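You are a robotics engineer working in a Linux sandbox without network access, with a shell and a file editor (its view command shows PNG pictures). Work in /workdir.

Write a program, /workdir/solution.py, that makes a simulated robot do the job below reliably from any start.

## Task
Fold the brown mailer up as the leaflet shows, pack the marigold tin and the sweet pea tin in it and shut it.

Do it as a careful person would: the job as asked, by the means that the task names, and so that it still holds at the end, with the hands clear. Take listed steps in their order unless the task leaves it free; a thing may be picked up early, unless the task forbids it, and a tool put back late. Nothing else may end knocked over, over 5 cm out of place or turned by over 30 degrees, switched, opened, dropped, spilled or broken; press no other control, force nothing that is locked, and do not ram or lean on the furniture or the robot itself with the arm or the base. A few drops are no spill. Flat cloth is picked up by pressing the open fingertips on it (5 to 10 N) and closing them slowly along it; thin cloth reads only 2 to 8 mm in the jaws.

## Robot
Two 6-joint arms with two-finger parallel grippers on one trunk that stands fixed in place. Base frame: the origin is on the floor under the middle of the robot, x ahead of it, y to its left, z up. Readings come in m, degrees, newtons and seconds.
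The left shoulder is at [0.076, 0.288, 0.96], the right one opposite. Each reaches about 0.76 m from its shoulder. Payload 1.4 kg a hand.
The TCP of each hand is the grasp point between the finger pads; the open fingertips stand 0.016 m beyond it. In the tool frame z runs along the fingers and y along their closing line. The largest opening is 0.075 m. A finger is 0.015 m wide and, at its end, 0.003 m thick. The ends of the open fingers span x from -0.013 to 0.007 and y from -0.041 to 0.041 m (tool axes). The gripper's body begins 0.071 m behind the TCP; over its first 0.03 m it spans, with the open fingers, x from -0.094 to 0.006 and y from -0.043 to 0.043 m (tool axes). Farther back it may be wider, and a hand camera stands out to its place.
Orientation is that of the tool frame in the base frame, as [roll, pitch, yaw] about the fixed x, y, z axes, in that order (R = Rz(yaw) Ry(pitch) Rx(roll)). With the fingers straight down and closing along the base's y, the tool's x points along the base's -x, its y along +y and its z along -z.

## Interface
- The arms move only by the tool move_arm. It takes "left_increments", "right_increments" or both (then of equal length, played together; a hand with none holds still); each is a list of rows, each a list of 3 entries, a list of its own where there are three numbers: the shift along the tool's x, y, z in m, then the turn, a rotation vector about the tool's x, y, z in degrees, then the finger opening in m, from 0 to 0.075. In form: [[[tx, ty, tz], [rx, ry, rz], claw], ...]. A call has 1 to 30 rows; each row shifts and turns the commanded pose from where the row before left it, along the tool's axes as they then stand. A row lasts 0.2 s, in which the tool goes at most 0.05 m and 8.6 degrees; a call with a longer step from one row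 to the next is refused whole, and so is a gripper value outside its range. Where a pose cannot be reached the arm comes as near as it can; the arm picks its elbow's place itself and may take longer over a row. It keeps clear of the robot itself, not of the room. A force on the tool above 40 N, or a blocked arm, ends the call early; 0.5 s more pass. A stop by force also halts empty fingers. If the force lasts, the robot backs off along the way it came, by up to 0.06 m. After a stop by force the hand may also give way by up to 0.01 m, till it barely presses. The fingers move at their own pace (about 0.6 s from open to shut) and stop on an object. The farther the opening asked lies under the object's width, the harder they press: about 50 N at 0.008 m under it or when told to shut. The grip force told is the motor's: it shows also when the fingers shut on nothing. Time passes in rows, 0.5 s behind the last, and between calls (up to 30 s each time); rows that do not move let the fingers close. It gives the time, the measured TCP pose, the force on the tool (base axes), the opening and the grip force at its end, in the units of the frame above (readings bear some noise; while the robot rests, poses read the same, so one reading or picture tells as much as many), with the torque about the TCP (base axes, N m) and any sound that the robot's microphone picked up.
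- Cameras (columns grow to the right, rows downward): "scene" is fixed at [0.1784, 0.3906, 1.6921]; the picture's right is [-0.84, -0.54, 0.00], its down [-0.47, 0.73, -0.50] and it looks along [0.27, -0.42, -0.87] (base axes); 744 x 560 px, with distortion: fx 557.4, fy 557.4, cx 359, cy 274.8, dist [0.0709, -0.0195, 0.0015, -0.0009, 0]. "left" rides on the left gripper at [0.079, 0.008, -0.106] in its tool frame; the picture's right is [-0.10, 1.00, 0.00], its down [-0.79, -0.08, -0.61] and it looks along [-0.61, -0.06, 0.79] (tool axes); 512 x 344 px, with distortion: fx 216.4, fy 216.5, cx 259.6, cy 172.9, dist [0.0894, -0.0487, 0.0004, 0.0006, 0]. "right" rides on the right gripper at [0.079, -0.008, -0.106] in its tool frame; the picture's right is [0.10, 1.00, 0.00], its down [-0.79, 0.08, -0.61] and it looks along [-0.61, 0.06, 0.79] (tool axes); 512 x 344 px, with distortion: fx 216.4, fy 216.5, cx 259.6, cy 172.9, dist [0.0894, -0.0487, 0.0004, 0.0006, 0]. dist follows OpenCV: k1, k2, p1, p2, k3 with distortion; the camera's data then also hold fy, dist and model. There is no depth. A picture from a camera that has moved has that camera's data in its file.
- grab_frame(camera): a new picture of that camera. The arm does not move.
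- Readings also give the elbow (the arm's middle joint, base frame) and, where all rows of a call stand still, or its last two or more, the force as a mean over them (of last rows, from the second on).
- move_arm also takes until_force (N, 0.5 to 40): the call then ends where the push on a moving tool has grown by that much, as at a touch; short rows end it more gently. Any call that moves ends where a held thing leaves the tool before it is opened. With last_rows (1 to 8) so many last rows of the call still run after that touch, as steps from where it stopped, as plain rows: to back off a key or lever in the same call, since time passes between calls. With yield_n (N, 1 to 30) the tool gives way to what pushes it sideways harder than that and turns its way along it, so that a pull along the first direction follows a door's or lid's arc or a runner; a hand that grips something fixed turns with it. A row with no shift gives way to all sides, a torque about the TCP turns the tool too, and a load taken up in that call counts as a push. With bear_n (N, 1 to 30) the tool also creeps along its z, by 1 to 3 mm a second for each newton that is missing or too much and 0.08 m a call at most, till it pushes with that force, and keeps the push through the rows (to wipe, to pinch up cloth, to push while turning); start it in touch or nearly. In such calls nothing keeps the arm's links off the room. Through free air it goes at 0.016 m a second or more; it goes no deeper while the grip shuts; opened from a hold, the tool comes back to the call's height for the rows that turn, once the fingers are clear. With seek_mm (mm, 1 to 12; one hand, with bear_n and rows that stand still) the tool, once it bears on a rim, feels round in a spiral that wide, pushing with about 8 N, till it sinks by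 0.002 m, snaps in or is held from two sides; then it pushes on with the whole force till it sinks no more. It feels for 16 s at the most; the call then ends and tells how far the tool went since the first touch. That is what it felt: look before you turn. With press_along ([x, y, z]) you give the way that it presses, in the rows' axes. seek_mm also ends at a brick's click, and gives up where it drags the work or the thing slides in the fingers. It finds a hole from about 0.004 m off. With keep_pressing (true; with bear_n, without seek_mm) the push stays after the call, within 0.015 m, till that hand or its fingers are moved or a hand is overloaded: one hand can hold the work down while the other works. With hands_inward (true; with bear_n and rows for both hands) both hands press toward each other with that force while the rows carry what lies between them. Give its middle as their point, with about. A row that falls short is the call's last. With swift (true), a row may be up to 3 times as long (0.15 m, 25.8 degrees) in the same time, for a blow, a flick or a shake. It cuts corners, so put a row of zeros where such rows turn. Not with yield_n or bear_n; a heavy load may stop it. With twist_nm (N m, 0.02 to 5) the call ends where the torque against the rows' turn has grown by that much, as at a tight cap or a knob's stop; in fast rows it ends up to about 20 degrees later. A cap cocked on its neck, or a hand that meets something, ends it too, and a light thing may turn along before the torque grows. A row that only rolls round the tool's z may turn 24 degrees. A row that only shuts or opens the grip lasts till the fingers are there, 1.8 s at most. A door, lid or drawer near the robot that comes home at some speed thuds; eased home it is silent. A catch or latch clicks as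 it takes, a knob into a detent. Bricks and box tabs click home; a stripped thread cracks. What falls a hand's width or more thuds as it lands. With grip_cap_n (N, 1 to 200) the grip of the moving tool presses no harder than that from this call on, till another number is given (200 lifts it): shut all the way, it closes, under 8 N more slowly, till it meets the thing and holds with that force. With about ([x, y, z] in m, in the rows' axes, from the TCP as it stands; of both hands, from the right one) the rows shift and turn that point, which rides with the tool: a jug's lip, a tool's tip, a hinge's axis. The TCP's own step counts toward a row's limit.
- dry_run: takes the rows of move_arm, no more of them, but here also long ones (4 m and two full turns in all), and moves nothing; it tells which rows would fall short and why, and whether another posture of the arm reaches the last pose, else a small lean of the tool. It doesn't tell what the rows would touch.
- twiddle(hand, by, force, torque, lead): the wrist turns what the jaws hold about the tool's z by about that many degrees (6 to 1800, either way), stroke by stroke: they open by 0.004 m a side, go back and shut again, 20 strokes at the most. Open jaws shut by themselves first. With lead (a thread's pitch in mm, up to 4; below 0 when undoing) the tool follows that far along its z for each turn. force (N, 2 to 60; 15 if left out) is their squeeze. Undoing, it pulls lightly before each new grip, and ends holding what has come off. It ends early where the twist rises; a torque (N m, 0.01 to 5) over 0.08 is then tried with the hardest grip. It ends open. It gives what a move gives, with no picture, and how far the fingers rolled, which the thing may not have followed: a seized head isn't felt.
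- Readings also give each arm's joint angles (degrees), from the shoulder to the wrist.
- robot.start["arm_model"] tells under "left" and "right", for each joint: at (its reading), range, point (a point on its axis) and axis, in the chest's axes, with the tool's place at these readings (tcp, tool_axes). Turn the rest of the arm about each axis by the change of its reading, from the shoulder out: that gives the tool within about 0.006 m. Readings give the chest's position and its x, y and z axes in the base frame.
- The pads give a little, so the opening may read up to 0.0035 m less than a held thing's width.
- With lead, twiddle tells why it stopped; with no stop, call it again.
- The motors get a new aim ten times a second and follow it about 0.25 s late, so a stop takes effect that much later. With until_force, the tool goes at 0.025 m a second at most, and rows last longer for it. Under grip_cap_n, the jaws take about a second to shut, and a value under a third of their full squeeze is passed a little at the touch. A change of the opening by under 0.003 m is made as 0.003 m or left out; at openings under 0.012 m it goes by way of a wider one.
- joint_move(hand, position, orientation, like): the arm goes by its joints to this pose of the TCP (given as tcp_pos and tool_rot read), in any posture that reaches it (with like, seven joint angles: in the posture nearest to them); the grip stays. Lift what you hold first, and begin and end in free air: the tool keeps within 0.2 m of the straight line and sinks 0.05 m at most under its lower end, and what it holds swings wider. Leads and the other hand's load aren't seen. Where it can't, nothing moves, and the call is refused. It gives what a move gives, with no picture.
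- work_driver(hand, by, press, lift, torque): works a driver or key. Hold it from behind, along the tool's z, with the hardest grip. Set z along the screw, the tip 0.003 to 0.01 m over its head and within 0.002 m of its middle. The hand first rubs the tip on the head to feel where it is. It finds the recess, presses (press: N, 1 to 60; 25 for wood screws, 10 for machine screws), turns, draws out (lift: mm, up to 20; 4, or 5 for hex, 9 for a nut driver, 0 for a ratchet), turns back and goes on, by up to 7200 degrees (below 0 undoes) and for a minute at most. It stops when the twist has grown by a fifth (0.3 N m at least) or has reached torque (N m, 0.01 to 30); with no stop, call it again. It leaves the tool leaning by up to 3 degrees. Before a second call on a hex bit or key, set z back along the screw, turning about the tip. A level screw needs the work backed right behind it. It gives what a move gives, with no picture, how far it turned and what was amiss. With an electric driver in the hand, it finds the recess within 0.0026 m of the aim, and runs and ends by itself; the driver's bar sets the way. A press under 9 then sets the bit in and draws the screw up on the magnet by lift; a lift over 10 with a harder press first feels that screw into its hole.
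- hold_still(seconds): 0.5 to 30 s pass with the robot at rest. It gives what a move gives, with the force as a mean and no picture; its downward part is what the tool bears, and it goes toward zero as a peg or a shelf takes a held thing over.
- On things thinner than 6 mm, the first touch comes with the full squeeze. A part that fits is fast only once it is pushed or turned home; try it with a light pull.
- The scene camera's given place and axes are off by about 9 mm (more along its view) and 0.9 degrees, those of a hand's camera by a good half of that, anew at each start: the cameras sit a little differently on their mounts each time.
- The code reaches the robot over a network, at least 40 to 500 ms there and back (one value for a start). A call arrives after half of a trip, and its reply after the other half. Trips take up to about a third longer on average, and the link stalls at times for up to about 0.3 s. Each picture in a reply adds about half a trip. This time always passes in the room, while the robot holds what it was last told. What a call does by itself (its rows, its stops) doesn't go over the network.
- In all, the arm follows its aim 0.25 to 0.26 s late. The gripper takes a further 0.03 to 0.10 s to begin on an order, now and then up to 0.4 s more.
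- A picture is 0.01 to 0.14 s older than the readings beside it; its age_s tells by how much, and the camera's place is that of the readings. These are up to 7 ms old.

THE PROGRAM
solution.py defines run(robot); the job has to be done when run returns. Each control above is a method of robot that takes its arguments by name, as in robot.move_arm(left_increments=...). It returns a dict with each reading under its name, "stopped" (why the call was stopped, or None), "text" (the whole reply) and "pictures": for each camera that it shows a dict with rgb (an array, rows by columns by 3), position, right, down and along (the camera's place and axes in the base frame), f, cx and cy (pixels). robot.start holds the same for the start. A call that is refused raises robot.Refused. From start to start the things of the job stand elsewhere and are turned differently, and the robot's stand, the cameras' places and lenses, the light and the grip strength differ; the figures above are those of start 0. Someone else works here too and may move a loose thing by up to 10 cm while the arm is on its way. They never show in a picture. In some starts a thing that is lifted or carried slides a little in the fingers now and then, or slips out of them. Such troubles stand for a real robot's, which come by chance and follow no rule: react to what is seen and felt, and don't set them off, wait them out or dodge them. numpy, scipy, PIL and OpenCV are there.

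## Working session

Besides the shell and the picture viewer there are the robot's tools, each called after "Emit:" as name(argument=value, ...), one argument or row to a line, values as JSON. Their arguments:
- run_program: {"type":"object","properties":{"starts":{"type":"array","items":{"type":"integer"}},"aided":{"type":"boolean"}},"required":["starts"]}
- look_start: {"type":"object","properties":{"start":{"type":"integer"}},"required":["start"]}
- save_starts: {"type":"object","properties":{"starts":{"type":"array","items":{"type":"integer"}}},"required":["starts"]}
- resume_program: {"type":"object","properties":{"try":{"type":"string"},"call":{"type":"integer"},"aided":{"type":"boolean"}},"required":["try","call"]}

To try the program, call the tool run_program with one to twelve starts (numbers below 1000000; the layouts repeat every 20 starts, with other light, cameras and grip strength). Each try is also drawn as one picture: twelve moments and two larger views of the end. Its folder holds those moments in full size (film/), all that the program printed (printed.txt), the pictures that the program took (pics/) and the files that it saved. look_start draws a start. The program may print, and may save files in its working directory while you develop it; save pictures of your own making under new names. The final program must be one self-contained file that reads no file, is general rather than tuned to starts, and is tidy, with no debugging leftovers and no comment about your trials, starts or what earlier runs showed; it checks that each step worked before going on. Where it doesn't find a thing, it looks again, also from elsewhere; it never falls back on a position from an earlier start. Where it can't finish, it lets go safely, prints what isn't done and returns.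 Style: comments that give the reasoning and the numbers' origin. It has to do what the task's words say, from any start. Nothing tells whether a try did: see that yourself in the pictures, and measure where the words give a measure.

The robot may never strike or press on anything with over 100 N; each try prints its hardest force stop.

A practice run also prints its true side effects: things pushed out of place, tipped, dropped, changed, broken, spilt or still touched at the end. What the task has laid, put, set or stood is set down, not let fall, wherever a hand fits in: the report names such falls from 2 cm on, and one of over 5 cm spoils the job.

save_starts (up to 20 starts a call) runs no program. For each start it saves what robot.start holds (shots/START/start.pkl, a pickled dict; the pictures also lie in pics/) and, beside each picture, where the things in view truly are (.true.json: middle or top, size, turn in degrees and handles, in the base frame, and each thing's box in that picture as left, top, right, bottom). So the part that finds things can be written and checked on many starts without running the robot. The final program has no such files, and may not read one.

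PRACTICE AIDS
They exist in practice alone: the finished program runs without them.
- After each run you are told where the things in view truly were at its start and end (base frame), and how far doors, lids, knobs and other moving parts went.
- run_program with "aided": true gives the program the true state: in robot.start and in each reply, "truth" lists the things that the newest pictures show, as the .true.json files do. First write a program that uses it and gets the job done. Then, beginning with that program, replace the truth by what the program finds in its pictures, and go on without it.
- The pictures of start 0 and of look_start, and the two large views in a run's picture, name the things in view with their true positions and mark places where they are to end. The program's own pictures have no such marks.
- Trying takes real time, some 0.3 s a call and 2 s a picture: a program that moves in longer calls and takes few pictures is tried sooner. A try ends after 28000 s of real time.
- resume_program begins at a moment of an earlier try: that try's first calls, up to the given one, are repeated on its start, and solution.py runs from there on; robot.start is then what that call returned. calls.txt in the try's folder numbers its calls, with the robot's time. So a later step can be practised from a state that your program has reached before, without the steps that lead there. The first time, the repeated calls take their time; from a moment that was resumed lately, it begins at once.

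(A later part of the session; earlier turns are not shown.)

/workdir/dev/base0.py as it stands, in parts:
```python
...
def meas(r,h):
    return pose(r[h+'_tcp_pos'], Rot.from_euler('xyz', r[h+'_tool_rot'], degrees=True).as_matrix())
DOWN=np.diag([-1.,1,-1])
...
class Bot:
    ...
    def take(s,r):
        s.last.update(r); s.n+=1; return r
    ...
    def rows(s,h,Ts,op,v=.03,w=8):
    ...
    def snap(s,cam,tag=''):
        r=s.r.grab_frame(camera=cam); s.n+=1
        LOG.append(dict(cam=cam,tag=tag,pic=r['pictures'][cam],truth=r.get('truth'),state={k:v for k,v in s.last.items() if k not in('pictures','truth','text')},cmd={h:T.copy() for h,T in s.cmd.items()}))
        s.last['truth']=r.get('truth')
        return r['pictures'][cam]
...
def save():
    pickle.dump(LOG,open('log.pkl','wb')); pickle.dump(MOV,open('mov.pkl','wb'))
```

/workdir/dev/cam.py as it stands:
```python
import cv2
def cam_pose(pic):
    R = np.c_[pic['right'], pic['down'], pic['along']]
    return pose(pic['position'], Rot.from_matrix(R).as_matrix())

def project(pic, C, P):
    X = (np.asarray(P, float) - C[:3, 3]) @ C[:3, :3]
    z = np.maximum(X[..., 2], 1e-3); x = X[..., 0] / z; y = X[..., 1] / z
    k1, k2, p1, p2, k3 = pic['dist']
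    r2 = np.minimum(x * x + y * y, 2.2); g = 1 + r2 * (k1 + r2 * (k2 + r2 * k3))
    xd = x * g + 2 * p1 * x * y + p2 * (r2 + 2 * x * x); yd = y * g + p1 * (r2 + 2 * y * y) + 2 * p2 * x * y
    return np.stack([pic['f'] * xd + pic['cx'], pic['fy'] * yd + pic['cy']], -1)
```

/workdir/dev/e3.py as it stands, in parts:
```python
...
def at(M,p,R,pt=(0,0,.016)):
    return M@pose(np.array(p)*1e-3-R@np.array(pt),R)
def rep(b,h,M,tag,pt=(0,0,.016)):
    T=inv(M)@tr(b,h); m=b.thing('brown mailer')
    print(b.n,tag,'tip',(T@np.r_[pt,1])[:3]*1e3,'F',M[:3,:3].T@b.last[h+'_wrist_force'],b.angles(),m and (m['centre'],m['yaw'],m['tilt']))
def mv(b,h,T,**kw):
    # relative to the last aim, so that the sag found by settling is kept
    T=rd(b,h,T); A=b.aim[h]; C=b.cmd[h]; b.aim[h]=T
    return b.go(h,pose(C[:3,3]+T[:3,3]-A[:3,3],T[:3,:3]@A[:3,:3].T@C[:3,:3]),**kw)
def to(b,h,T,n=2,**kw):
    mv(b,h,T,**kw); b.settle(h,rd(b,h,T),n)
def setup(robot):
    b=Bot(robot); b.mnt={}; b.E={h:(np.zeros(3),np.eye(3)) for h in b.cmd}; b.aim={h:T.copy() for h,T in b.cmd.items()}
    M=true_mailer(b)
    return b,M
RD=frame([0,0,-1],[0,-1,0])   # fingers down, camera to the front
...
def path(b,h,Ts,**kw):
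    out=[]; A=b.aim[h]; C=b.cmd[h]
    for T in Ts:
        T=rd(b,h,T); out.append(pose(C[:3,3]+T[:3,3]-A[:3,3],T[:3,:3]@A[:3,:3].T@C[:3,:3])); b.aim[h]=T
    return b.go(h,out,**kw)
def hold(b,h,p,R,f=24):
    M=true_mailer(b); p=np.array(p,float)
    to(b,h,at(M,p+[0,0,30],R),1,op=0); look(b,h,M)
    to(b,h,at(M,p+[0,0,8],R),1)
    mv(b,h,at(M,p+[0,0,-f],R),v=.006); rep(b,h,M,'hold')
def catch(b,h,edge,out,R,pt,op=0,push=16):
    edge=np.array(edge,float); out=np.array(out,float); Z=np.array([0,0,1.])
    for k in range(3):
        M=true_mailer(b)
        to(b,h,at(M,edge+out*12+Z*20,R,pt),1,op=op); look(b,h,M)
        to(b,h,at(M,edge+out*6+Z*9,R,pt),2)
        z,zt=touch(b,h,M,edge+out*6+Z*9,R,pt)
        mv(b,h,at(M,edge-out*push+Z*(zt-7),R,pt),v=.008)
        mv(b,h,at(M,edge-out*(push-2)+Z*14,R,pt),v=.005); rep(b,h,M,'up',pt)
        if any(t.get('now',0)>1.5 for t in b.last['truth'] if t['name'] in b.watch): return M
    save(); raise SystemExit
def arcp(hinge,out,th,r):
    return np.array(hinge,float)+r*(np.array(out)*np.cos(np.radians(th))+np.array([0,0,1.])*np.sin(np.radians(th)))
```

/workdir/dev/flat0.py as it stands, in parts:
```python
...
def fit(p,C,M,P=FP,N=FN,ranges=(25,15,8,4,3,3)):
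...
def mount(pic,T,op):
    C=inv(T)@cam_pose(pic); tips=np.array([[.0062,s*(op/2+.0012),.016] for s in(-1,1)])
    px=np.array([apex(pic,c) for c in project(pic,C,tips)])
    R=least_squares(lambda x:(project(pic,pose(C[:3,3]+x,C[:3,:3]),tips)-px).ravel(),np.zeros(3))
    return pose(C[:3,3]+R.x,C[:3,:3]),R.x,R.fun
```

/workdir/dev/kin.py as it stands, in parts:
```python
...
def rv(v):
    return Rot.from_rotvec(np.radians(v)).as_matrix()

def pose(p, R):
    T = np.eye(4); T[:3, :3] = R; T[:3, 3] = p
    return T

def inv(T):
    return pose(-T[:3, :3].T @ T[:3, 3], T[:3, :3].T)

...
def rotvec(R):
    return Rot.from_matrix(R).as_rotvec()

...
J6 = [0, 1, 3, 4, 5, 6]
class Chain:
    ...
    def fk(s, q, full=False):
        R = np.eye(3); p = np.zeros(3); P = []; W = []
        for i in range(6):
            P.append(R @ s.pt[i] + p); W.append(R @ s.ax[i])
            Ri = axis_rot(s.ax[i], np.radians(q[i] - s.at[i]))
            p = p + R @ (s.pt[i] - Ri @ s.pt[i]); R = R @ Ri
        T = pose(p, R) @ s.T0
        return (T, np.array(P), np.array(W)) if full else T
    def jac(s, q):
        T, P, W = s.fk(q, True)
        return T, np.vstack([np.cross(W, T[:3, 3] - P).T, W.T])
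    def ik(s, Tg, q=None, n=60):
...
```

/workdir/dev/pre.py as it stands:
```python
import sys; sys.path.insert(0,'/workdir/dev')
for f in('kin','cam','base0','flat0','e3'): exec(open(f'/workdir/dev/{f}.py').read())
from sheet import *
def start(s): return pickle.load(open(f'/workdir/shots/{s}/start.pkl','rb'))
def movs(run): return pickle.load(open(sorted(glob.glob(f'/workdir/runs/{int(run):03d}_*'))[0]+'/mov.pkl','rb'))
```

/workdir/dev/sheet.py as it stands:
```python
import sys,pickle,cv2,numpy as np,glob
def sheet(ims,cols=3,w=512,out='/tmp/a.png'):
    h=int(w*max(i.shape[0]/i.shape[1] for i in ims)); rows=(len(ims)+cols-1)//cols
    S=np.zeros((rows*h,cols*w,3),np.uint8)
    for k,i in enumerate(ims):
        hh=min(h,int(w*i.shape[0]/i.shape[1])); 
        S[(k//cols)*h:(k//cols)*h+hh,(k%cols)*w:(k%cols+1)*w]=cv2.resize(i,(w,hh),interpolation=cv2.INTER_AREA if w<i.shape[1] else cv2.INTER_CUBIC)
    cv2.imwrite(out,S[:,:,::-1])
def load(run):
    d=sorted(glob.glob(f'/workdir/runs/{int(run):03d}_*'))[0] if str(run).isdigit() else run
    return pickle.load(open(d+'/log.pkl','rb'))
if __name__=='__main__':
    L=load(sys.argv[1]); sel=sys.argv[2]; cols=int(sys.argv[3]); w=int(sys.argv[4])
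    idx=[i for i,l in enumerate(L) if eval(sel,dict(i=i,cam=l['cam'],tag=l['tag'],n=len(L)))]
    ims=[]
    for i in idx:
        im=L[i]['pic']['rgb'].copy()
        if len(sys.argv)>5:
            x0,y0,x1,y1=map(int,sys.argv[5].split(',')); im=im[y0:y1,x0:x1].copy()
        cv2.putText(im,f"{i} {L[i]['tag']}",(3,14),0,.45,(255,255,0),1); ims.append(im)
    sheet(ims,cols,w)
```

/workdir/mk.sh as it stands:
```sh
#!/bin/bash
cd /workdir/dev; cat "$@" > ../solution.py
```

Emit:
run_program(
  starts=[17,12],
  aided=true,
)

```text
start 17: the program ran to its end; ended at 219 s after 174 calls; force stops 0; side effects: none; picture: runs/011_start17/film.png
truly, at the start (base frame, m): brown mailer middle [0.356, 0.076, 0.741], turned -77.0 degrees; marigold tin middle [0.4, -0.254, 0.764], turned -82.0 degrees; brown mailer inside top [0.36, 0.076, 0.742], turned -77.0 degrees; sweet pea tin middle [0.49, -0.235, 0.764], turned -74.0 degrees; brown mailer front wall middle [0.279, 0.058, 0.741], turned to 0.0 degrees (shut 90.0, open 0.0); brown mailer left front ear middle [0.256, 0.162, 0.741], turned to -0.0 degrees (shut 90.0, open 0.0); brown mailer left outer wall middle [0.331, 0.185, 0.741], turned to -0.0 degrees (shut 90.0, open 0.0); brown mailer left wall top middle [0.324, 0.212, 0.741], turned to 0.0 degrees (shut 90.0, open 0.0); brown mailer back wall middle [0.434, 0.094, 0.741], turned to -0.0 degrees (shut 90.0, open 0.0); brown mailer left back ear middle [0.408, 0.197, 0.741], turned to 0.0 degrees (shut 90.0, open 0.0); brown mailer right front ear middle [0.304, -0.046, 0.741], turned to -0.0 degrees (shut 90.0, open 0.0); brown mailer right outer wall middle [0.381, -0.034, 0.741], turned to -0.0 degrees (shut 90.0, open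 0.0); brown mailer left inner wall middle [0.318, 0.239, 0.741], turned to 0.0 degrees (shut 90.0, open 0.0); seed tin board middle [0.445, -0.244, 0.745], turned -78.0 degrees; brown mailer right wall top middle [0.388, -0.061, 0.741], turned to 0.0 degrees (shut 90.0, open 0.0); brown mailer right back ear middle [0.456, -0.011, 0.741], turned to 0.0 degrees (shut 90.0, open 0.0)
truly, at the end (base frame, m): brown mailer middle [0.356, 0.076, 0.741], turned -77.0 degrees; marigold tin middle [0.4, -0.254, 0.764], turned -82.0 degrees; brown mailer inside top [0.36, 0.076, 0.742], turned -77.0 degrees; sweet pea tin middle [0.49, -0.235, 0.764], turned -74.0 degrees; brown mailer left inner wall middle [0.318, 0.239, 0.741], turned to 0.0 degrees (shut 90.0, open 0.0); seed tin board middle [0.445, -0.244, 0.745], turned -78.0 degrees; brown mailer left wall top middle [0.324, 0.212, 0.741], turned to 0.0 degrees (shut 90.0, open 0.0); brown mailer left outer wall middle [0.331, 0.185, 0.741], turned to -0.0 degrees (shut 90.0, open 0.0); brown mailer left back ear middle [0.408, 0.197, 0.741], turned to 0.0 degrees (shut 90.0, open 0.0); brown mailer left front ear middle [0.256, 0.162, 0.741], turned to -0.0 degrees (shut 90.0, open 0.0); brown mailer left lid wing middle [0.49, 0.206, 0.741], turned to 0.0 degrees (shut 90.0, open 0.0); brown mailer right inner wall middle [0.394, -0.088, 0.741], turned to 0.0 degrees (shut 90.0, open 0.0)
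truly, parts that move: brown mailer front wall turns from 90 (shut) to 0 (open) degrees: 0 at the start, 0 to 0 on the way, 0 at the end; brown mailer left front ear turns from 90 (shut) to 0 (open) degrees: -0 at the start, -0 to -0 on the way, -0 at the end; brown mailer left outer wall turns from 90 (shut) to 0 (open) degrees: -0 at the start, -0 to -0 on the way, -0 at the end; brown mailer left wall top turns from 90 (shut) to 0 (open) degrees: 0 at the start, 0 to 0 on the way, 0 at the end; brown mailer back wall turns from 90 (shut) to 0 (open) degrees: -0 at the start, -0 to -0 on the way, -0 at the end; brown mailer left back ear turns from 90 (shut) to 0 (open) degrees: 0 at the start, 0 to 0 on the way, 0 at the end; brown mailer right front ear turns from 90 (shut) to 0 (open) degrees: -0 at the start, -0 to -0 on the way, -0 at the end; brown mailer right outer wall turns from 90 (shut) to 0 (open) degrees: -0 at the start, -0 to -0 on the way, -0 at the end

start 12: the program ran to its end; ended at 218 s after 174 calls; force stops 0; side effects: none; picture: runs/011_start12/film.png
truly, at the start (base frame, m): brown mailer middle [0.324, -0.018, 0.741], turned -109.0 degrees; marigold tin middle [0.374, -0.239, 0.764], turned -141.0 degrees; brown mailer inside top [0.328, -0.019, 0.742], turned -109.0 degrees; sweet pea tin middle [0.437, -0.306, 0.764], turned -133.0 degrees; brown mailer front wall middle [0.249, 0.008, 0.741], turned to 0.0 degrees (shut 90.0, open 0.0); brown mailer left front ear middle [0.286, 0.108, 0.741], turned to -0.0 degrees (shut 90.0, open 0.0); brown mailer right front ear middle [0.215, -0.093, 0.741], turned to -0.0 degrees (shut 90.0, open 0.0); brown mailer left outer wall middle [0.361, 0.088, 0.741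], turned to -0.0 degrees (shut 90.0, open 0.0); brown mailer right outer wall middle [0.287, -0.124, 0.741], turned to -0.0 degrees (shut 90.0, open 0.0); brown mailer back wall middle [0.399, -0.044, 0.741], turned to -0.0 degrees (shut 90.0, open 0.0); seed tin board middle [0.406, -0.272, 0.745], turned -137.0 degrees; brown mailer left wall top middle [0.37, 0.114, 0.741], turned to 0.0 degrees (shut 90.0, open 0.0); brown mailer right wall top middle [0.277, -0.15, 0.741], turned to 0.0 degrees (shut 90.0, open 0.0); brown mailer right inner wall middle [0.268, -0.177, 0.741], turned to 0.0 degrees (shut 90.0, open 0.0); brown mailer left back ear middle [0.433, 0.057, 0.741], turned to 0.0 degrees (shut 90.0, open 0.0); brown mailer right back ear middle [0.362, -0.144, 0.741], turned to 0.0 degrees (shut 90.0, open 0.0)
truly, at the end (base frame, m): brown mailer middle [0.324, -0.018, 0.741], turned -109.0 degrees; marigold tin middle [0.374, -0.239, 0.764], turned -141.0 degrees; brown mailer inside top [0.328, -0.019, 0.742], turned -109.0 degrees; sweet pea tin middle [0.437, -0.306, 0.764], turned -133.0 degrees; seed tin board middle [0.406, -0.272, 0.745], turned -137.0 degrees; brown mailer right inner wall middle [0.268, -0.177, 0.741], turned to 0.0 degrees (shut 90.0, open 0.0); brown mailer right wall top middle [0.277, -0.15, 0.741], turned to 0.0 degrees (shut 90.0, open 0.0); brown mailer right back ear middle [0.362, -0.144, 0.741], turned to 0.0 degrees (shut 90.0, open 0.0); brown mailer right lid wing middle [0.443, -0.162, 0.741], turned to 0.0 degrees (shut 90.0, open 0.0); brown mailer right outer wall middle [0.287, -0.124, 0.741], turned to -0.0 degrees (shut 90.0, open 0.0); brown mailer left inner wall middle [0.379, 0.141, 0.741], turned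 to 0.0 degrees (shut 90.0, open 0.0); yellow t-shirt middle [0.66, -0.456, 0.768], its own corners (two of the hem, then the upper outer ends) [[0.597, -0.438, 0.742], [0.625, -0.525, 0.742], [0.656, -0.552, 0.741], [0.616, -0.374, 0.741]], the middle of its top edge [0.759, -0.477, 0.742], 20% lying open; brown mailer left wall top middle [0.37, 0.114, 0.741], turned to 0.0 degrees (shut 90.0, open 0.0); brown mailer left front ear middle [0.286, 0.108, 0.741], turned to -0.0 degrees (shut 90.0, open 0.0); brown mailer right front ear middle [0.215, -0.093, 0.741], turned to -0.0 degrees (shut 90.0, open 0.0)
truly, parts that move: brown mailer front wall turns from 90 (shut) to 0 (open) degrees: 0 at the start, 0 to 0 on the way, 0 at the end; brown mailer left front ear turns from 90 (shut) to 0 (open) degrees: -0 at the start, -0 to -0 on the way, -0 at the end; brown mailer right front ear turns from 90 (shut) to 0 (open) degrees: -0 at the start, -0 to -0 on the way, -0 at the end; brown mailer left outer wall turns from 90 (shut) to 0 (open) degrees: -0 at the start, -0 to -0 on the way, -0 at the end; brown mailer right outer wall turns from 90 (shut) to 0 (open) degrees: -0 at the start, -0 to -0 on the way, -0 at the end; brown mailer back wall turns from 90 (shut) to 0 (open) degrees: -0 at the start, -0 to -0 on the way, -0 at the end; brown mailer left wall top turns from 90 (shut) to 0 (open) degrees: 0 at the start, 0 to 0 on the way, 0 at the end; brown mailer right wall top turns from 90 (shut) to 0 (open) degrees: 0 at the start, 0 to 0 on the way, 0 at the end
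EXTRA left {'left hand out of reach, approached as far as the arm can': 'row 6 (row 6: the arm would meet the other arm; short by 0.006 m and 1.0 degrees)'}
```

```bash
cd /workdir/dev; cat > /tmp/c1.py <<'E'
exec(open('/workdir/dev/pre.py').read())
np.set_printoptions(precision=2,suppress=True,linewidth=170)
out={}
for s in (17,12):
    L=pickle.load(open(f'/workdir/runs/011_start{s}/log.pkl','rb')); st=start(s)
    # true frame from the parts' centres
    ref={'front wall':(0,-79.3),'back wall':(0,79.5),'right outer wall':(112,0),'left outer wall':(-112,0),'right inner wall':(168.1,0),'left inner wall':(-168.1,0),'right wall top':(140.2,0),'left wall top':(-140.2,0),'lid':(0,157.7),'right front ear':(106.6,-78),'left front ear':(-106.6,-78),'right back ear':(106.6,78),'left back ear':(-106.6,78)}
    D={t['name'][13:]:t['centre'][:2] for l in L for t in l['truth'] if t['name'][13:] in ref}
    A=np.array([ref[k] for k in D])*1e-3; B=np.array(list(D.values()))
    x=least_squares(lambda x:(A@rv([0,0,x[2]])[:2,:2].T+x[:2]-B).ravel(),[.3,0,-90]).x
    M=pose([x[0],x[1],.74],rv([0,0,x[2]]))
    for h in('left','right'):
        ch=Chain(st,h); rows=[]
        for l in L:
            if l['cam']!=h: continue
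            p=l['pic']; T=meas(l['state'],h); q=np.array(l['state'][h+'_joint angles'])[J6]
            if l['tag']=='mnt': mnt,dx,_=mount(p,T,.075); nom=inv(T)@cam_pose(p); continue
            C,n,e=fit(p,T@mnt,M,ranges=(35,25,15,8,4,3,3))
            rows.append(dict(T=T,q=q,C=C,n=n,e=e,F=np.r_[l['state'][h+'_mean force'],l['state'][h+'_torque']],cmd=l['cmd'][h],pic=p))
        out[s,h]=dict(M=M,mnt=mnt,nom=nom,rows=rows,ch=ch.__dict__)
        print(s,h,dx*1e3,[ (int(r['n']),round(r['e'],2)) for r in rows if r['e']>.33 or r['n']<120])
pickle.dump(out,open('/tmp/cal.pkl','wb'))
E
python3 /tmp/c1.py; cat > /tmp/c2.py <<'E'
exec(open('/workdir/dev/pre.py').read())
np.set_printoptions(precision=2,suppress=True,linewidth=170)
out=pickle.load(open('/tmp/cal.pkl','rb'))
def grav(ch,q):
    T,P,W=ch.fk(q,True)
    cs=[(P[1]+P[2])/2,(P[2]+P[3])/2,(P[3]+P[4])/2,(T@[-.04,0,-.12,1])[:3]]; ms=[1.3,1.0,.45,.9]; first=[1,2,3,5]
    return np.array([sum(np.cross(c-P[j],[0,0,-9.81*m])@W[j] for c,m,f in zip(cs,ms,first) if j<=f) for j in range(6)])
for k,d in out.items():
    ch=Chain(start(k[0]),k[1]); rows=[r for r in d['rows'] if r['e']<.4 and r['n']>100]
    for r in rows:
        r['q']=ch.ik(r['T'],r['q'])[0]; r['g']=grav(ch,r['q']); r['tau']=ch.jac(r['q'])[1].T@r['F']
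    def res(x,mode):
        o=[]
        for r in rows:
            dq=x[:6].copy()
            if mode>=1: dq=dq+x[12:18]*r['g']
            if mode>=2: dq=dq+x[18:24]*np.tanh(r['g']/.05)
            if mode>=3: dq=dq+x[24:30]*r['tau']
            T=r['T']@inv(ch.fk(r['q']))@ch.fk(r['q']+dq) if 0 else ch.fk(r['q']+dq)@inv(ch.fk(r['q']))@r['T']
            m=pose(d['mnt'][:3,3]+x[6:9]*1e-3,rv(x[9:12])@d['mnt'][:3,:3])
            Tt=r['C']@inv(m); o.append(np.r_[(Tt[:3,3]-T[:3,3])*1e3,np.degrees(rotvec(Tt[:3,:3]@T[:3,:3].T))*2.5])
        return np.r_[np.ravel(o),x[:6]/5,x[6:9]/5,x[9:12]/.6,x[12:]/3]
    print(k,len(rows))
    for mode in range(4):
        R=least_squares(res,np.zeros(30),args=(mode,)); e=R.fun[:-30].reshape(-1,6)
        print('  ',mode,'rms',e.std(0)/[1,1,1,2.5,2.5,2.5],'off',R.x[:6],'mnt',R.x[6:12])
        if mode>=2: print('       flex',R.x[12:18],'play',R.x[18:24],'tau',R.x[24:])
    dq=np.array([r['q']-ch.ik(r['cmd'],r['q'])[0] for r in rows]); tau=np.array([r['tau'] for r in rows])
    print('   dq mean',dq.mean(0),'sd',dq.std(0),'tau sd',tau.std(0),'kp',np.array([np.polyfit(np.radians(dq[:,j]),tau[:,j],1)[0] for j in range(6)]))
E
python3 /tmp/c2.py
```

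```text
17 left [0.79 0.84 0.71] [(237, np.float64(0.46)), (195, np.float64(0.48)), (203, np.float64(0.37)), (214, np.float64(0.45)), (200, np.float64(0.49)), (196, np.float64(0.35)), (200, np.float64(0.45)), (227, np.float64(0.41))]
17 right [ 5.89 -1.59 -4.08] [(264, np.float64(0.46)), (301, np.float64(0.43)), (312, np.float64(0.49)), (180, np.float64(0.45)), (204, np.float64(0.33))]
12 left [-9.6  -0.62  5.42] [(233, np.float64(0.33)), (283, np.float64(0.49))]
12 right [-3.03  2.63  7.83] [(189, np.float64(0.38)), (259, np.float64(0.46))]
(17, 'left') 22
   0 rms [1.63 1.82 2.22 0.44 0.39 0.35] off [ 0.6  -1.3   2.31 -3.37  1.2   1.84] mnt [ 1.93  0.36 -6.08 -0.04  0.14 -0.05]
   1 rms [1.29 1.57 1.26 0.37 0.49 0.32] off [ 0.53 -4.14  3.07 -3.33  0.98  1.91] mnt [ 1.14 -1.02 -2.3  -0.41  0.18  0.03]
   2 rms [1.31 1.53 1.23 0.36 0.48 0.32] off [ 0.53 -3.03  2.41 -3.33  1.    1.87] mnt [ 1.18 -1.07 -2.38 -0.4   0.2   0.03]
       flex [-0.    0.21 -0.09  0.31  0.66 -0.02] play [ 0.   -1.09  0.87  0.19  0.18 -0.63] tau [0. 0. 0. 0. 0. 0.]
   3 rms [1.35 1.47 1.08 0.37 0.49 0.3 ] off [ 0.52 -3.14  2.51 -3.4   0.95  1.82] mnt [ 1.33 -0.93 -2.46 -0.46  0.18  0.02]
       flex [-0.    0.24 -0.12  0.45  1.35 -0.05] play [ 0.   -1.13  0.9   0.18  0.07 -1.1 ] tau [ 0.03 -0.26  0.    0.1   0.85 -1.07]
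   dq mean [ 0.   -0.14  0.06  0.12  0.04  0.12] sd [0.25 0.8  0.73 0.53 0.4  0.36] tau sd [0.32 0.36 1.08 0.82 0.09 0.14] kp [ 15.42 -17.12  70.58 -50.38  -0.41   4.97]
(17, 'right') 24
   0 rms [2.65 2.17 1.46 0.33 0.51 0.44] off [-0.76  1.88 -2.92  3.66  1.65 -1.83] mnt [ 0.12  0.32 -2.47 -0.16  0.37 -0.05]
   1 rms [2.06 1.91 1.41 0.5  0.45 0.43] off [-0.8   2.28 -1.67  3.68  1.56 -1.88] mnt [ 0.61  0.53 -1.8   0.01  0.27 -0.07]
   2 rms [2.04 1.88 1.43 0.48 0.47 0.41] off [-0.81  1.69 -1.19  3.62  1.57 -1.84] mnt [ 0.57  0.56 -1.94 -0.01  0.28 -0.07]
       flex [ 0.   -0.02 -0.4   1.35 -2.29 -0.06] play [-0.    0.61 -0.43  0.11 -0.09 -1.04] tau [0. 0. 0. 0. 0. 0.]
   3 rms [1.69 1.9  1.31 0.48 0.52 0.4 ] off [-0.81  1.81 -1.64  3.75  1.51 -1.85] mnt [ 0.54  0.55 -1.76  0.02  0.27 -0.06]
       flex [-0.   -0.04 -0.28  1.28 -1.89 -0.05] play [ 0.    0.65 -0.59  0.15 -0.13 -0.92] tau [ 0.2   0.16 -0.05 -0.08  1.69 -0.72]
   dq mean [-0.   -0.15  0.39 -0.3   0.12 -0.02] sd [0.21 0.96 0.92 0.59 0.38 0.35] tau sd [0.3  0.68 1.41 1.15 0.08 0.16] kp [ 26.64 -23.61  69.76 -66.14   3.63 -10.11]
(12, 'left') 27
   0 rms [0.89 1.07 1.19 0.35 0.38 0.4 ] off [ 0.12 -0.33  0.92 -1.33  0.41  1.35] mnt [ 2.24 -0.26 -4.25  0.02 -0.47  0.01]
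   1 rms [0.81 1.   0.87 0.31 0.33 0.4 ] off [ 0.17 -1.83  1.13 -1.16  0.46  1.41] mnt [ 1.99 -0.2  -1.43 -0.   -0.38  0.01]
   2 rms [0.77 1.01 0.86 0.31 0.34 0.4 ] off [ 0.16 -1.32  0.91 -1.18  0.46  1.4 ] mnt [ 1.97 -0.25 -1.54  0.01 -0.39  0.01]
       flex [-0.    0.11 -0.07  0.73  1.67 -0.03] play [-0.   -0.47  0.33  0.11 -0.05 -0.28] tau [0. 0. 0. 0. 0. 0.]
   3 rms [0.79 0.99 0.86 0.31 0.31 0.4 ] off [ 0.16 -1.32  0.83 -1.11  0.41  1.39] mnt [ 2.   -0.19 -1.46 -0.02 -0.39  0.01]
       flex [ 0.    0.11 -0.06  0.72  1.39 -0.03] play [-0.   -0.48  0.3   0.08 -0.02 -0.29] tau [-0.03  0.02  0.03 -0.13  0.63 -0.04]
   dq mean [-0.67 -0.13 -0.16  0.64 -0.18 -1.08] sd [0.57 1.05 1.37 0.98 0.47 0.75] tau sd [0.27 0.41 1.1  0.83 0.09 0.12] kp [ -1.19 -12.18  29.28 -26.68   1.45  -1.19]
(12, 'right') 27
   0 rms [1.05 1.19 0.93 0.44 0.39 0.51] off [-1.34  0.24  0.5  -0.53 -2.29 -2.13] mnt [ 5.22 -1.52 -9.32 -0.35 -0.35 -0.01]
   1 rms [0.89 1.24 0.8  0.39 0.36 0.51] off [-1.31 -0.8   0.12 -0.44 -2.29 -2.08] mnt [ 4.9  -1.77 -7.11 -0.31 -0.25 -0.01]
   2 rms [0.83 1.19 0.82 0.38 0.35 0.51] off [-1.31 -0.55  0.11 -0.45 -2.28 -2.08] mnt [ 4.86 -1.81 -7.23 -0.28 -0.26 -0.  ]
       flex [ 0.    0.06  0.11  0.09 -0.32 -0.03] play [-0.   -0.2   0.04  0.21  0.2  -0.15] tau [0. 0. 0. 0. 0. 0.]
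   3 rms [0.88 1.08 0.82 0.4  0.37 0.43] off [-1.29 -0.53  0.04 -0.4  -2.31 -2.08] mnt [ 4.82 -1.89 -7.2  -0.26 -0.28  0.01]
       flex [-0.    0.06  0.14  0.04 -0.62 -0.04] play [-0.   -0.19  0.01  0.22  0.22 -0.31] tau [ 0.13 -0.03  0.06 -0.09  0.81 -2.01]
   dq mean [ 0.16 -0.07 -0.07  0.09  0.17  0.19] sd [0.17 0.6  0.44 0.35 0.36 0.32] tau sd [0.23 0.38 1.14 0.85 0.09 0.11] kp [ 47.19 -26.9  108.66 -46.81   2.03  -0.59]
```

```bash
cd /workdir/dev; cat > e3r.py <<'E'
def run(robot):
    b,M=setup(robot)
    to(b,'left',at(M,(-160,0,80),RD),0); to(b,'right',at(M,(100,0,100),rv([0,0,45])@RD),0)
    for h in b.cmd:
        b.mnt[h],x,f=mount(b.snap(h),b.T(h),.075)
    U=25
    R=rv([6,0,0])@rv([0,0,90])@RD
    pt=R.T@np.array([0,.0023,0])+[0,0,.016]
    to(b,'right',at(M,(U+60,-115,60),R,pt),0,op=0)
    hold(b,'left',(U,45,0),rv([0,-30,0])@rv([-15,0,0])@rv([0,0,-20])@RD)
    b.watch=['brown mailer front wall']; h='right'
    M=catch(b,h,(U,-105.4,0),(0,-1,0),R,pt)
    H=(U,-53.5,1); O=(0,-1,0)
    for th,r in((30,42),(45,44),(60,44),(75,42),(90,40)):
        mv(b,h,at(M,arcp(H,O,th,r)+[0,0,4],R,pt),v=.008); rep(b,h,M,'arc%d'%th,pt)
    cur=90
    for top in(90,120,150,170,185,185):
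        path(b,h,[at(M,arcp(H,O,th,38)+[0,0,3],R,pt) for th in np.linspace(cur,top,6)],v=.01)
        if top==150: mv(b,'left',at(M,(U,100,40),rv([0,-30,0])@rv([-15,0,0])@rv([0,0,-20])@RD)); hold(b,'left',(-50,110,0),rv([0,-30,0])@rv([-15,0,0])@rv([0,0,-20])@RD)
        rep(b,h,M,'top%d'%top,pt); b.snap('scene')
        path(b,h,[at(M,arcp(H,O,th,38)+[0,0,3],R,pt) for th in np.linspace(top,60,6)]+[at(M,(U,-105,25),R,pt)],v=.01); rep(b,h,M,'back',pt); cur=60
    save()
E
../mk.sh kin.py cam.py base0.py flat0.py e3.py e3r.py
```

```text
(no output)
```

Emit:
run_program(
  starts=[17],
  aided=true,
)

```text
start 17: the program ran to its end; ended at 54 s after 52 calls; force stops 0; side effects: wj mailer is still touched; wj mailer front is still touched; picture: runs/012_start17/film.png
truly, at the start (base frame, m): brown mailer middle [0.356, 0.076, 0.741], turned -77.0 degrees; marigold tin middle [0.4, -0.254, 0.764], turned -82.0 degrees; brown mailer inside top [0.36, 0.076, 0.742], turned -77.0 degrees; sweet pea tin middle [0.49, -0.235, 0.764], turned -74.0 degrees; brown mailer front wall middle [0.279, 0.058, 0.741], turned to 0.0 degrees (shut 90.0, open 0.0); brown mailer left front ear middle [0.256, 0.162, 0.741], turned to -0.0 degrees (shut 90.0, open 0.0); brown mailer left outer wall middle [0.331, 0.185, 0.741], turned to -0.0 degrees (shut 90.0, open 0.0); brown mailer left wall top middle [0.324, 0.212, 0.741], turned to 0.0 degrees (shut 90.0, open 0.0); brown mailer back wall middle [0.434, 0.094, 0.741], turned to -0.0 degrees (shut 90.0, open 0.0); brown mailer left back ear middle [0.408, 0.197, 0.741], turned to 0.0 degrees (shut 90.0, open 0.0); brown mailer right front ear middle [0.304, -0.046, 0.741], turned to -0.0 degrees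 (shut 90.0, open 0.0); brown mailer right outer wall middle [0.381, -0.034, 0.741], turned to -0.0 degrees (shut 90.0, open 0.0); brown mailer left inner wall middle [0.318, 0.239, 0.741], turned to 0.0 degrees (shut 90.0, open 0.0); seed tin board middle [0.445, -0.244, 0.745], turned -78.0 degrees; brown mailer right wall top middle [0.388, -0.061, 0.741], turned to 0.0 degrees (shut 90.0, open 0.0); brown mailer right back ear middle [0.456, -0.011, 0.741], turned to 0.0 degrees (shut 90.0, open 0.0)
truly, at the end (base frame, m): brown mailer middle [0.359, 0.069, 0.741], turned -77.0 degrees; marigold tin middle [0.4, -0.254, 0.764], turned -82.0 degrees; brown mailer inside top [0.363, 0.07, 0.742], turned -77.0 degrees; sweet pea tin middle [0.49, -0.235, 0.764], turned -74.0 degrees; brown mailer front wall middle [0.282, 0.051, 0.742], turned to 0.2 degrees (shut 90.0, open 0.0); brown mailer back wall middle [0.436, 0.087, 0.741], turned to 0.2 degrees (shut 90.0, open 0.0); brown mailer right back ear middle [0.459, -0.017, 0.741], turned to 0.0 degrees (shut 90.0, open 0.0); brown mailer right front ear middle [0.307, -0.053, 0.742], turned to -0.0 degrees (shut 90.0, open 0.0); brown mailer right outer wall middle [0.384, -0.04, 0.741], turned to 0.0 degrees (shut 90.0, open 0.0); brown mailer lid middle [0.512, 0.105, 0.741], turned to 0.0 degrees (shut 90.0, open 0.0); brown mailer right wall top middle [0.391, -0.068, 0.741], turned to -0.0 degrees (shut 90.0, open 0.0); brown mailer left back ear middle [0.41, 0.191, 0.741], turned to 0.0 degrees (shut 90.0, open 0.0); brown mailer left front ear middle [0.258, 0.155, 0.742], turned to 0.0 degrees (shut 90.0, open 0.0); brown mailer right lid wing middle [0.536, 0.012, 0.741], turned to 0.0 degrees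 (shut 90.0, open 0.0); brown mailer left outer wall middle [0.333, 0.178, 0.741], turned to 0.0 degrees (shut 90.0, open 0.0); brown mailer right inner wall middle [0.397, -0.095, 0.741], turned to -0.0 degrees (shut 90.0, open 0.0)
truly, parts that move: brown mailer front wall turns from 90 (shut) to 0 (open) degrees: 0 at the start, 0 to 0.2 on the way, 0.2 at the end; brown mailer left front ear turns from 90 (shut) to 0 (open) degrees: -0 at the start, -0 to -0 on the way, 0 at the end; brown mailer left outer wall turns from 90 (shut) to 0 (open) degrees: -0 at the start, -0 to -0 on the way, 0 at the end; brown mailer left wall top turns from 90 (shut) to 0 (open) degrees: 0 at the start, 0 to 0 on the way, 0 at the end; brown mailer back wall turns from 90 (shut) to 0 (open) degrees: -0 at the start, -0 to 0.2 on the way, 0.2 at the end; brown mailer left back ear turns from 90 (shut) to 0 (open) degrees: 0 at the start, 0 to 0 on the way, 0 at the end; brown mailer right front ear turns from 90 (shut) to 0 (open) degrees: -0 at the start, -0 to -0 on the way, -0 at the end; brown mailer right outer wall turns from 90 (shut) to 0 (open) degrees: -0 at the start, -0 to -0 on the way, 0 at the end
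11 hold tip [31.4 46.2  4.7] F [-4.2 -3.2  9.2]  ([0.358, 0.07, 0.741], -77.0, 0)
26 up tip [  28.2 -102.4    3.6] F [-0.5 -0.6 -2.6]  ([0.358, 0.07, 0.741], -77.0, 0)
39 up tip [  31.  -102.1    3.6] F [-0.9 -0.9 -2.1]  ([0.358, 0.069, 0.741], -77.0, 0)
52 up tip [  26.5 -101.8    4.4] F [ 0.5 -2.4 -1.6]  ([0.359, 0.069, 0.741], -77.0, 0)
```

```bash
cd /workdir/dev; sed -i 's/edge-out\*(push-2)+Z\*14/edge-out*(push-2)+Z*22/' e3.py; sed -i "s/hold(b,'left',(U,45,0)/hold(b,'left',(U,28,0)/" e3r.py; ../mk.sh kin.py cam.py base0.py flat0.py e3.py e3r.py
```

```text
(no output)
```

Emit:
run_program(
  starts=[17],
  aided=true,
)

```text
start 17: the program ran to its end; ended at 61 s after 58 calls; force stops 0; side effects: wj mailer is still touched; picture: runs/013_start17/film.png
truly, at the start (base frame, m): brown mailer middle [0.356, 0.076, 0.741], turned -77.0 degrees; marigold tin middle [0.4, -0.254, 0.764], turned -82.0 degrees; brown mailer inside top [0.36, 0.076, 0.742], turned -77.0 degrees; sweet pea tin middle [0.49, -0.235, 0.764], turned -74.0 degrees; brown mailer front wall middle [0.279, 0.058, 0.741], turned to 0.0 degrees (shut 90.0, open 0.0); brown mailer left front ear middle [0.256, 0.162, 0.741], turned to -0.0 degrees (shut 90.0, open 0.0); brown mailer left outer wall middle [0.331, 0.185, 0.741], turned to -0.0 degrees (shut 90.0, open 0.0); brown mailer left wall top middle [0.324, 0.212, 0.741], turned to 0.0 degrees (shut 90.0, open 0.0); brown mailer back wall middle [0.434, 0.094, 0.741], turned to -0.0 degrees (shut 90.0, open 0.0); brown mailer left back ear middle [0.408, 0.197, 0.741], turned to 0.0 degrees (shut 90.0, open 0.0); brown mailer right front ear middle [0.304, -0.046, 0.741], turned to -0.0 degrees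 (shut 90.0, open 0.0); brown mailer right outer wall middle [0.381, -0.034, 0.741], turned to -0.0 degrees (shut 90.0, open 0.0); brown mailer left inner wall middle [0.318, 0.239, 0.741], turned to 0.0 degrees (shut 90.0, open 0.0); seed tin board middle [0.445, -0.244, 0.745], turned -78.0 degrees; brown mailer right wall top middle [0.388, -0.061, 0.741], turned to 0.0 degrees (shut 90.0, open 0.0); brown mailer right back ear middle [0.456, -0.011, 0.741], turned to 0.0 degrees (shut 90.0, open 0.0)
truly, at the end (base frame, m): brown mailer middle [0.359, 0.07, 0.741], turned -77.0 degrees; marigold tin middle [0.4, -0.254, 0.764], turned -82.0 degrees; brown mailer inside top [0.362, 0.071, 0.742], turned -77.0 degrees; sweet pea tin middle [0.49, -0.235, 0.764], turned -74.0 degrees; brown mailer front wall middle [0.282, 0.052, 0.742], turned to 1.3 degrees (shut 90.0, open 0.0); brown mailer back wall middle [0.436, 0.089, 0.741], turned to 0.0 degrees (shut 90.0, open 0.0); brown mailer right front ear middle [0.308, -0.052, 0.742], turned to 0.0 degrees (shut 90.0, open 0.0); brown mailer right back ear middle [0.459, -0.016, 0.741], turned to 0.0 degrees (shut 90.0, open 0.0); brown mailer right outer wall middle [0.385, -0.039, 0.741], turned to 0.0 degrees (shut 90.0, open 0.0); brown mailer right wall top middle [0.391, -0.066, 0.741], turned to -0.0 degrees (shut 90.0, open 0.0); brown mailer lid middle [0.512, 0.107, 0.741], turned to -0.0 degrees (shut 90.0, open 0.0); brown mailer left front ear middle [0.258, 0.156, 0.742], turned to 0.0 degrees (shut 90.0, open 0.0); brown mailer left back ear middle [0.41, 0.192, 0.741], turned to 0.0 degrees (shut 90.0, open 0.0); brown mailer left outer wall middle [0.333, 0.179, 0.741], turned to 0.0 degrees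 (shut 90.0, open 0.0); brown mailer right lid wing middle [0.536, 0.013, 0.741], turned to 0.0 degrees (shut 90.0, open 0.0); brown mailer right inner wall middle [0.398, -0.094, 0.741], turned to -0.0 degrees (shut 90.0, open 0.0)
truly, parts that move: brown mailer front wall turns from 90 (shut) to 0 (open) degrees: 0 at the start, 0 to 1.3 on the way, 1.3 at the end; brown mailer left front ear turns from 90 (shut) to 0 (open) degrees: -0 at the start, -0 to -0 on the way, 0 at the end; brown mailer left outer wall turns from 90 (shut) to 0 (open) degrees: -0 at the start, -0 to -0 on the way, 0 at the end; brown mailer left wall top turns from 90 (shut) to 0 (open) degrees: 0 at the start, 0 to 0 on the way, -0 at the end; brown mailer back wall turns from 90 (shut) to 0 (open) degrees: -0 at the start, -0 to -0 on the way, 0 at the end; brown mailer left back ear turns from 90 (shut) to 0 (open) degrees: 0 at the start, 0 to 0 on the way, 0 at the end; brown mailer right front ear turns from 90 (shut) to 0 (open) degrees: -0 at the start, -0 to -0 on the way, 0 at the end; brown mailer right outer wall turns from 90 (shut) to 0 (open) degrees: -0 at the start, -0 to -0 on the way, 0 at the end
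11 hold tip [31.8 30.   4.7] F [-3.9 -0.8  9.4]  ([0.357, 0.072, 0.741], -77.0, 0)
28 up tip [ 26.1 -97.8  11.1] F [-1.1 -1.  -1.2] fw=1 ([0.358, 0.071, 0.741], -77.0, 0)
43 up tip [ 28.3 -97.9  10.8] F [-0.3 -1.3 -2.1] fw=1 ([0.358, 0.071, 0.741], -77.0, 0)
58 up tip [ 29.1 -98.7   9.9] F [ 0.7 -1.2 -2.2] fw=1 ([0.359, 0.07, 0.741], -77.0, 0)
```

```bash
cd /workdir/dev; cat > e5r.py <<'E'
def run(robot):
    b,M=setup(robot); rng=np.random.default_rng(0); Z=[[0,0,0],[0,0,0],0.]
    def go(h,T,tag,**kw):
        rows=b.rows(h,[T],0.,**kw)+[Z]*3
        r=b.take(robot.move_arm(**{h+'_increments':rows}))
        MOV.append(dict(h=h,tag=tag,cmd=b.cmd[h].copy(),r={k:v for k,v in r.items() if k.startswith(h)}))
    for h,sg in(('left',1),('right',-1)):
        home=b.cmd[h].copy()
        R=rv([0,-15*sg,0])@RD
        b.go(h,at(M,(-sg*120,-20,80),R),op=0)
        for i in range(30):
            s=[1,.3,.1][i%3]
            T=at(M,np.array((-sg*120,-20,80))+rng.uniform(-30,30,3),rv(rng.uniform(-12,12,3))@R) if i%3==0 else pose(b.cmd[h][:3,3]+rng.uniform(-.03,.03,3)*s,rv(rng.uniform(-12,12,3)*s)@b.cmd[h][:3,:3])
            go(h,T,'free')
        b.go(h,at(M,(-sg*120,-130,30),R))
        go(h,at(M,(-sg*120,-130,-25),R),'press',v=.008)
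        for i in range(24):
            go(h,at(M,np.array((-sg*120,-130,-28))+rng.uniform(-12,12,3),rv(rng.uniform(-4,4,3))@R),'press',v=.01)
        b.go(h,[at(M,(-sg*120,-130,60),R),pose([.3,sg*.45,1.0],DOWN)])
    save()
E
../mk.sh kin.py cam.py base0.py flat0.py e3.py e5r.py
```

```text
(no output)
```

Emit:
run_program(
  starts=[17],
  aided=true,
)

```text
start 17: the program ran to its end; ended at 199 s after 116 calls; force stops 0; side effects: none; picture: runs/014_start17/film.png
truly, at the start (base frame, m): brown mailer middle [0.356, 0.076, 0.741], turned -77.0 degrees; marigold tin middle [0.4, -0.254, 0.764], turned -82.0 degrees; brown mailer inside top [0.36, 0.076, 0.742], turned -77.0 degrees; sweet pea tin middle [0.49, -0.235, 0.764], turned -74.0 degrees; brown mailer front wall middle [0.279, 0.058, 0.741], turned to 0.0 degrees (shut 90.0, open 0.0); brown mailer left front ear middle [0.256, 0.162, 0.741], turned to -0.0 degrees (shut 90.0, open 0.0); brown mailer left outer wall middle [0.331, 0.185, 0.741], turned to -0.0 degrees (shut 90.0, open 0.0); brown mailer left wall top middle [0.324, 0.212, 0.741], turned to 0.0 degrees (shut 90.0, open 0.0); brown mailer back wall middle [0.434, 0.094, 0.741], turned to -0.0 degrees (shut 90.0, open 0.0); brown mailer left back ear middle [0.408, 0.197, 0.741], turned to 0.0 degrees (shut 90.0, open 0.0); brown mailer right front ear middle [0.304, -0.046, 0.741], turned to -0.0 degrees (shut 90.0, open 0.0); brown mailer right outer wall middle [0.381, -0.034, 0.741], turned to -0.0 degrees (shut 90.0, open 0.0); brown mailer left inner wall middle [0.318, 0.239, 0.741], turned to 0.0 degrees (shut 90.0, open 0.0); seed tin board middle [0.445, -0.244, 0.745], turned -78.0 degrees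; brown mailer right wall top middle [0.388, -0.061, 0.741], turned to 0.0 degrees (shut 90.0, open 0.0); brown mailer right back ear middle [0.456, -0.011, 0.741], turned to 0.0 degrees (shut 90.0, open 0.0)
truly, at the end (base frame, m): brown mailer middle [0.356, 0.076, 0.741], turned -77.0 degrees; marigold tin middle [0.4, -0.254, 0.764], turned -82.0 degrees; brown mailer inside top [0.36, 0.076, 0.742], turned -77.0 degrees; sweet pea tin middle [0.49, -0.235, 0.764], turned -74.0 degrees; brown mailer left inner wall middle [0.318, 0.239, 0.741], turned to 0.0 degrees (shut 90.0, open 0.0); seed tin board middle [0.445, -0.244, 0.745], turned -78.0 degrees; brown mailer left wall top middle [0.324, 0.212, 0.741], turned to 0.0 degrees (shut 90.0, open 0.0); brown mailer left outer wall middle [0.331, 0.185, 0.741], turned to -0.0 degrees (shut 90.0, open 0.0); brown mailer left back ear middle [0.408, 0.197, 0.741], turned to 0.0 degrees (shut 90.0, open 0.0); brown mailer left front ear middle [0.256, 0.162, 0.741], turned to -0.0 degrees (shut 90.0, open 0.0); brown mailer left lid wing middle [0.49, 0.206, 0.741], turned to 0.0 degrees (shut 90.0, open 0.0); brown mailer right inner wall middle [0.394, -0.088, 0.741], turned to 0.0 degrees (shut 90.0, open 0.0)
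truly, parts that move: brown mailer front wall turns from 90 (shut) to 0 (open) degrees: 0 at the start, 0 to 0 on the way, 0 at the end; brown mailer left front ear turns from 90 (shut) to 0 (open) degrees: -0 at the start, -0 to -0 on the way, -0 at the end; brown mailer left outer wall turns from 90 (shut) to 0 (open) degrees: -0 at the start, -0 to -0 on the way, -0 at the end; brown mailer left wall top turns from 90 (shut) to 0 (open) degrees: 0 at the start, 0 to 0 on the way, 0 at the end; brown mailer back wall turns from 90 (shut) to 0 (open) degrees: -0 at the start, -0 to -0 on the way, -0 at the end; brown mailer left back ear turns from 90 (shut) to 0 (open) degrees: 0 at the start, 0 to 0 on the way, 0 at the end; brown mailer right front ear turns from 90 (shut) to 0 (open) degrees: -0 at the start, -0 to -0 on the way, -0 at the end; brown mailer right outer wall turns from 90 (shut) to 0 (open) degrees: -0 at the start, -0 to -0 on the way, -0 at the end
EXTRA left {'left hand out of reach, approached as far as the arm can': 'row 14 (row 14: joint 4 at its end (1 is at the shoulder); short by 0.016 m and 1.0 degrees)'}
EXTRA right {'right hand out of reach, approached as far as the arm can': 'row 18 (row 18: joint 4 at its end (1 is at the shoulder); short by 0.02 m and 1.0 degrees)'}
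```

```bash
cd /workdir/dev; cat > /tmp/t.py <<'E'
exec(open('/workdir/dev/pre.py').read())
st=start(17); np.set_printoptions(precision=2,suppress=True,linewidth=170)
for h in('left','right'):
    ch=Chain(st,h); D=[]
    for m in movs(14):
        if m['h']!=h or 'tag' not in m: continue
        r=m['r']; q=np.array(r[h+'_joint angles'])[J6]; T=meas(r,h)
        qc,e=ch.ik(m['cmd'],q); qm,_=ch.ik(T,q); _,J=ch.jac(qm)
        D.append(dict(tag=m['tag'],q=qm,qc=qc,J=J,F=np.r_[r[h+'_mean force'],r[h+'_torque']]))
    fr=[d for d in D if d['tag']=='free']; pr=[d for d in D if d['tag']=='press']
    dq=np.array([d['qc']-d['q'] for d in fr])[1:]; mvq=np.diff([d['q'] for d in fr],axis=0)
    for j in range(6):
        a=dq[mvq[:,j]>.4,j]; c=dq[mvq[:,j]<-.4,j]
        print(h,j,'lag +%.2f(%.2f) -%.2f(%.2f)'%(a.mean(),a.std(),c.mean(),c.std()),'max',abs(dq[:,j]).max().round(2))
    DQ=np.radians([d['qc']-d['q'] for d in pr]); TAU=np.array([-d['J'].T@d['F'] for d in pr]); TF=np.array([-d['J'][:3].T@d['F'][:3] for d in pr])
    for j in range(6):
        k=np.polyfit(DQ[:,j],TAU[:,j],1); k2=np.polyfit(DQ[:,j],TF[:,j],1); print('  kp',j,k,(np.polyval(k,DQ[:,j])-TAU[:,j]).std().round(2),'F only',k2,(np.polyval(k2,DQ[:,j])-TF[:,j]).std().round(2),'dq',np.degrees(DQ[:,j]).mean().round(1),np.degrees(DQ[:,j]).std().round(1))
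E
python3 /tmp/t.py
```

```text
Traceback (most recent call last):
  File "/tmp/t.py", line 9, in <module>
    D.append(dict(tag=m['tag'],q=qm,qc=qc,J=J,F=np.r_[r[h+'_mean force'],r[h+'_torque']]))
                                                      ~^^^^^^^^^^^^^^^^^
KeyError: 'left_mean force'
```

```bash
cd /workdir/dev; sed -i "s/r\[h+'_mean force'\]/r.get(h+'_mean force',r[h+'_wrist_force'])/" /tmp/t.py; python3 /tmp/t.py
```

```text
left 0 lag +0.24(0.18) --0.21(0.12) max 0.53
left 1 lag +0.61(0.21) --0.48(0.21) max 0.95
left 2 lag +0.38(0.22) --0.57(0.25) max 0.99
left 3 lag +0.26(0.30) --0.26(0.20) max 0.66
left 4 lag +0.37(0.15) --0.36(0.15) max 0.68
left 5 lag +0.29(0.19) --0.41(0.18) max 0.8
  kp 0 [ 0.47 -0.03] 0.19 F only [ 0.2  -0.02] 0.2 dq 5.1 1.1
  kp 1 [ 3.06 -0.78] 0.25 F only [ 3.52 -0.9 ] 0.25 dq 14.2 1.7
  kp 2 [ 0.95 -0.09] 0.67 F only [ 0.84 -0.09] 0.68 dq 3.1 1.4
  kp 3 [-0.49 -0.17] 0.41 F only [-0.62 -0.22] 0.41 dq -19.2 3.1
  kp 4 [-4.07  0.14] 0.17 F only [-4.78  0.19] 0.17 dq 2.4 0.6
  kp 5 [ 2.46 -0.06] 0.07 F only [ 1.66 -0.04] 0.05 dq 1.4 0.7
right 0 lag +0.24(0.10) --0.14(0.07) max 0.44
right 1 lag +0.70(0.16) --0.68(0.19) max 0.99
right 2 lag +-0.08(0.30) --0.58(0.38) max 1.44
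right 3 lag +0.45(0.31) --0.00(0.24) max 1.34
right 4 lag +0.22(0.08) --0.41(0.11) max 0.62
right 5 lag +0.39(0.12) --0.32(0.12) max 0.59
  kp 0 [28.16 -0.52] 0.45 F only [28.32 -0.53] 0.45 dq 2.1 0.7
  kp 1 [32.76  3.1 ] 0.87 F only [32.38  3.14] 0.9 dq 0.8 1.5
  kp 2 [7.39 0.23] 1.07 F only [8.04 0.19] 1.11 dq 7.3 2.1
  kp 3 [ 0.65 -0.68] 0.73 F only [ 0.35 -0.71] 0.77 dq -13.8 3.0
  kp 4 [5.65 0.33] 0.17 F only [3.19 0.48] 0.19 dq 1.3 1.1
  kp 5 [ 4.   -0.05] 0.09 F only [ 2.5  -0.04] 0.08 dq -0.1 0.9
```

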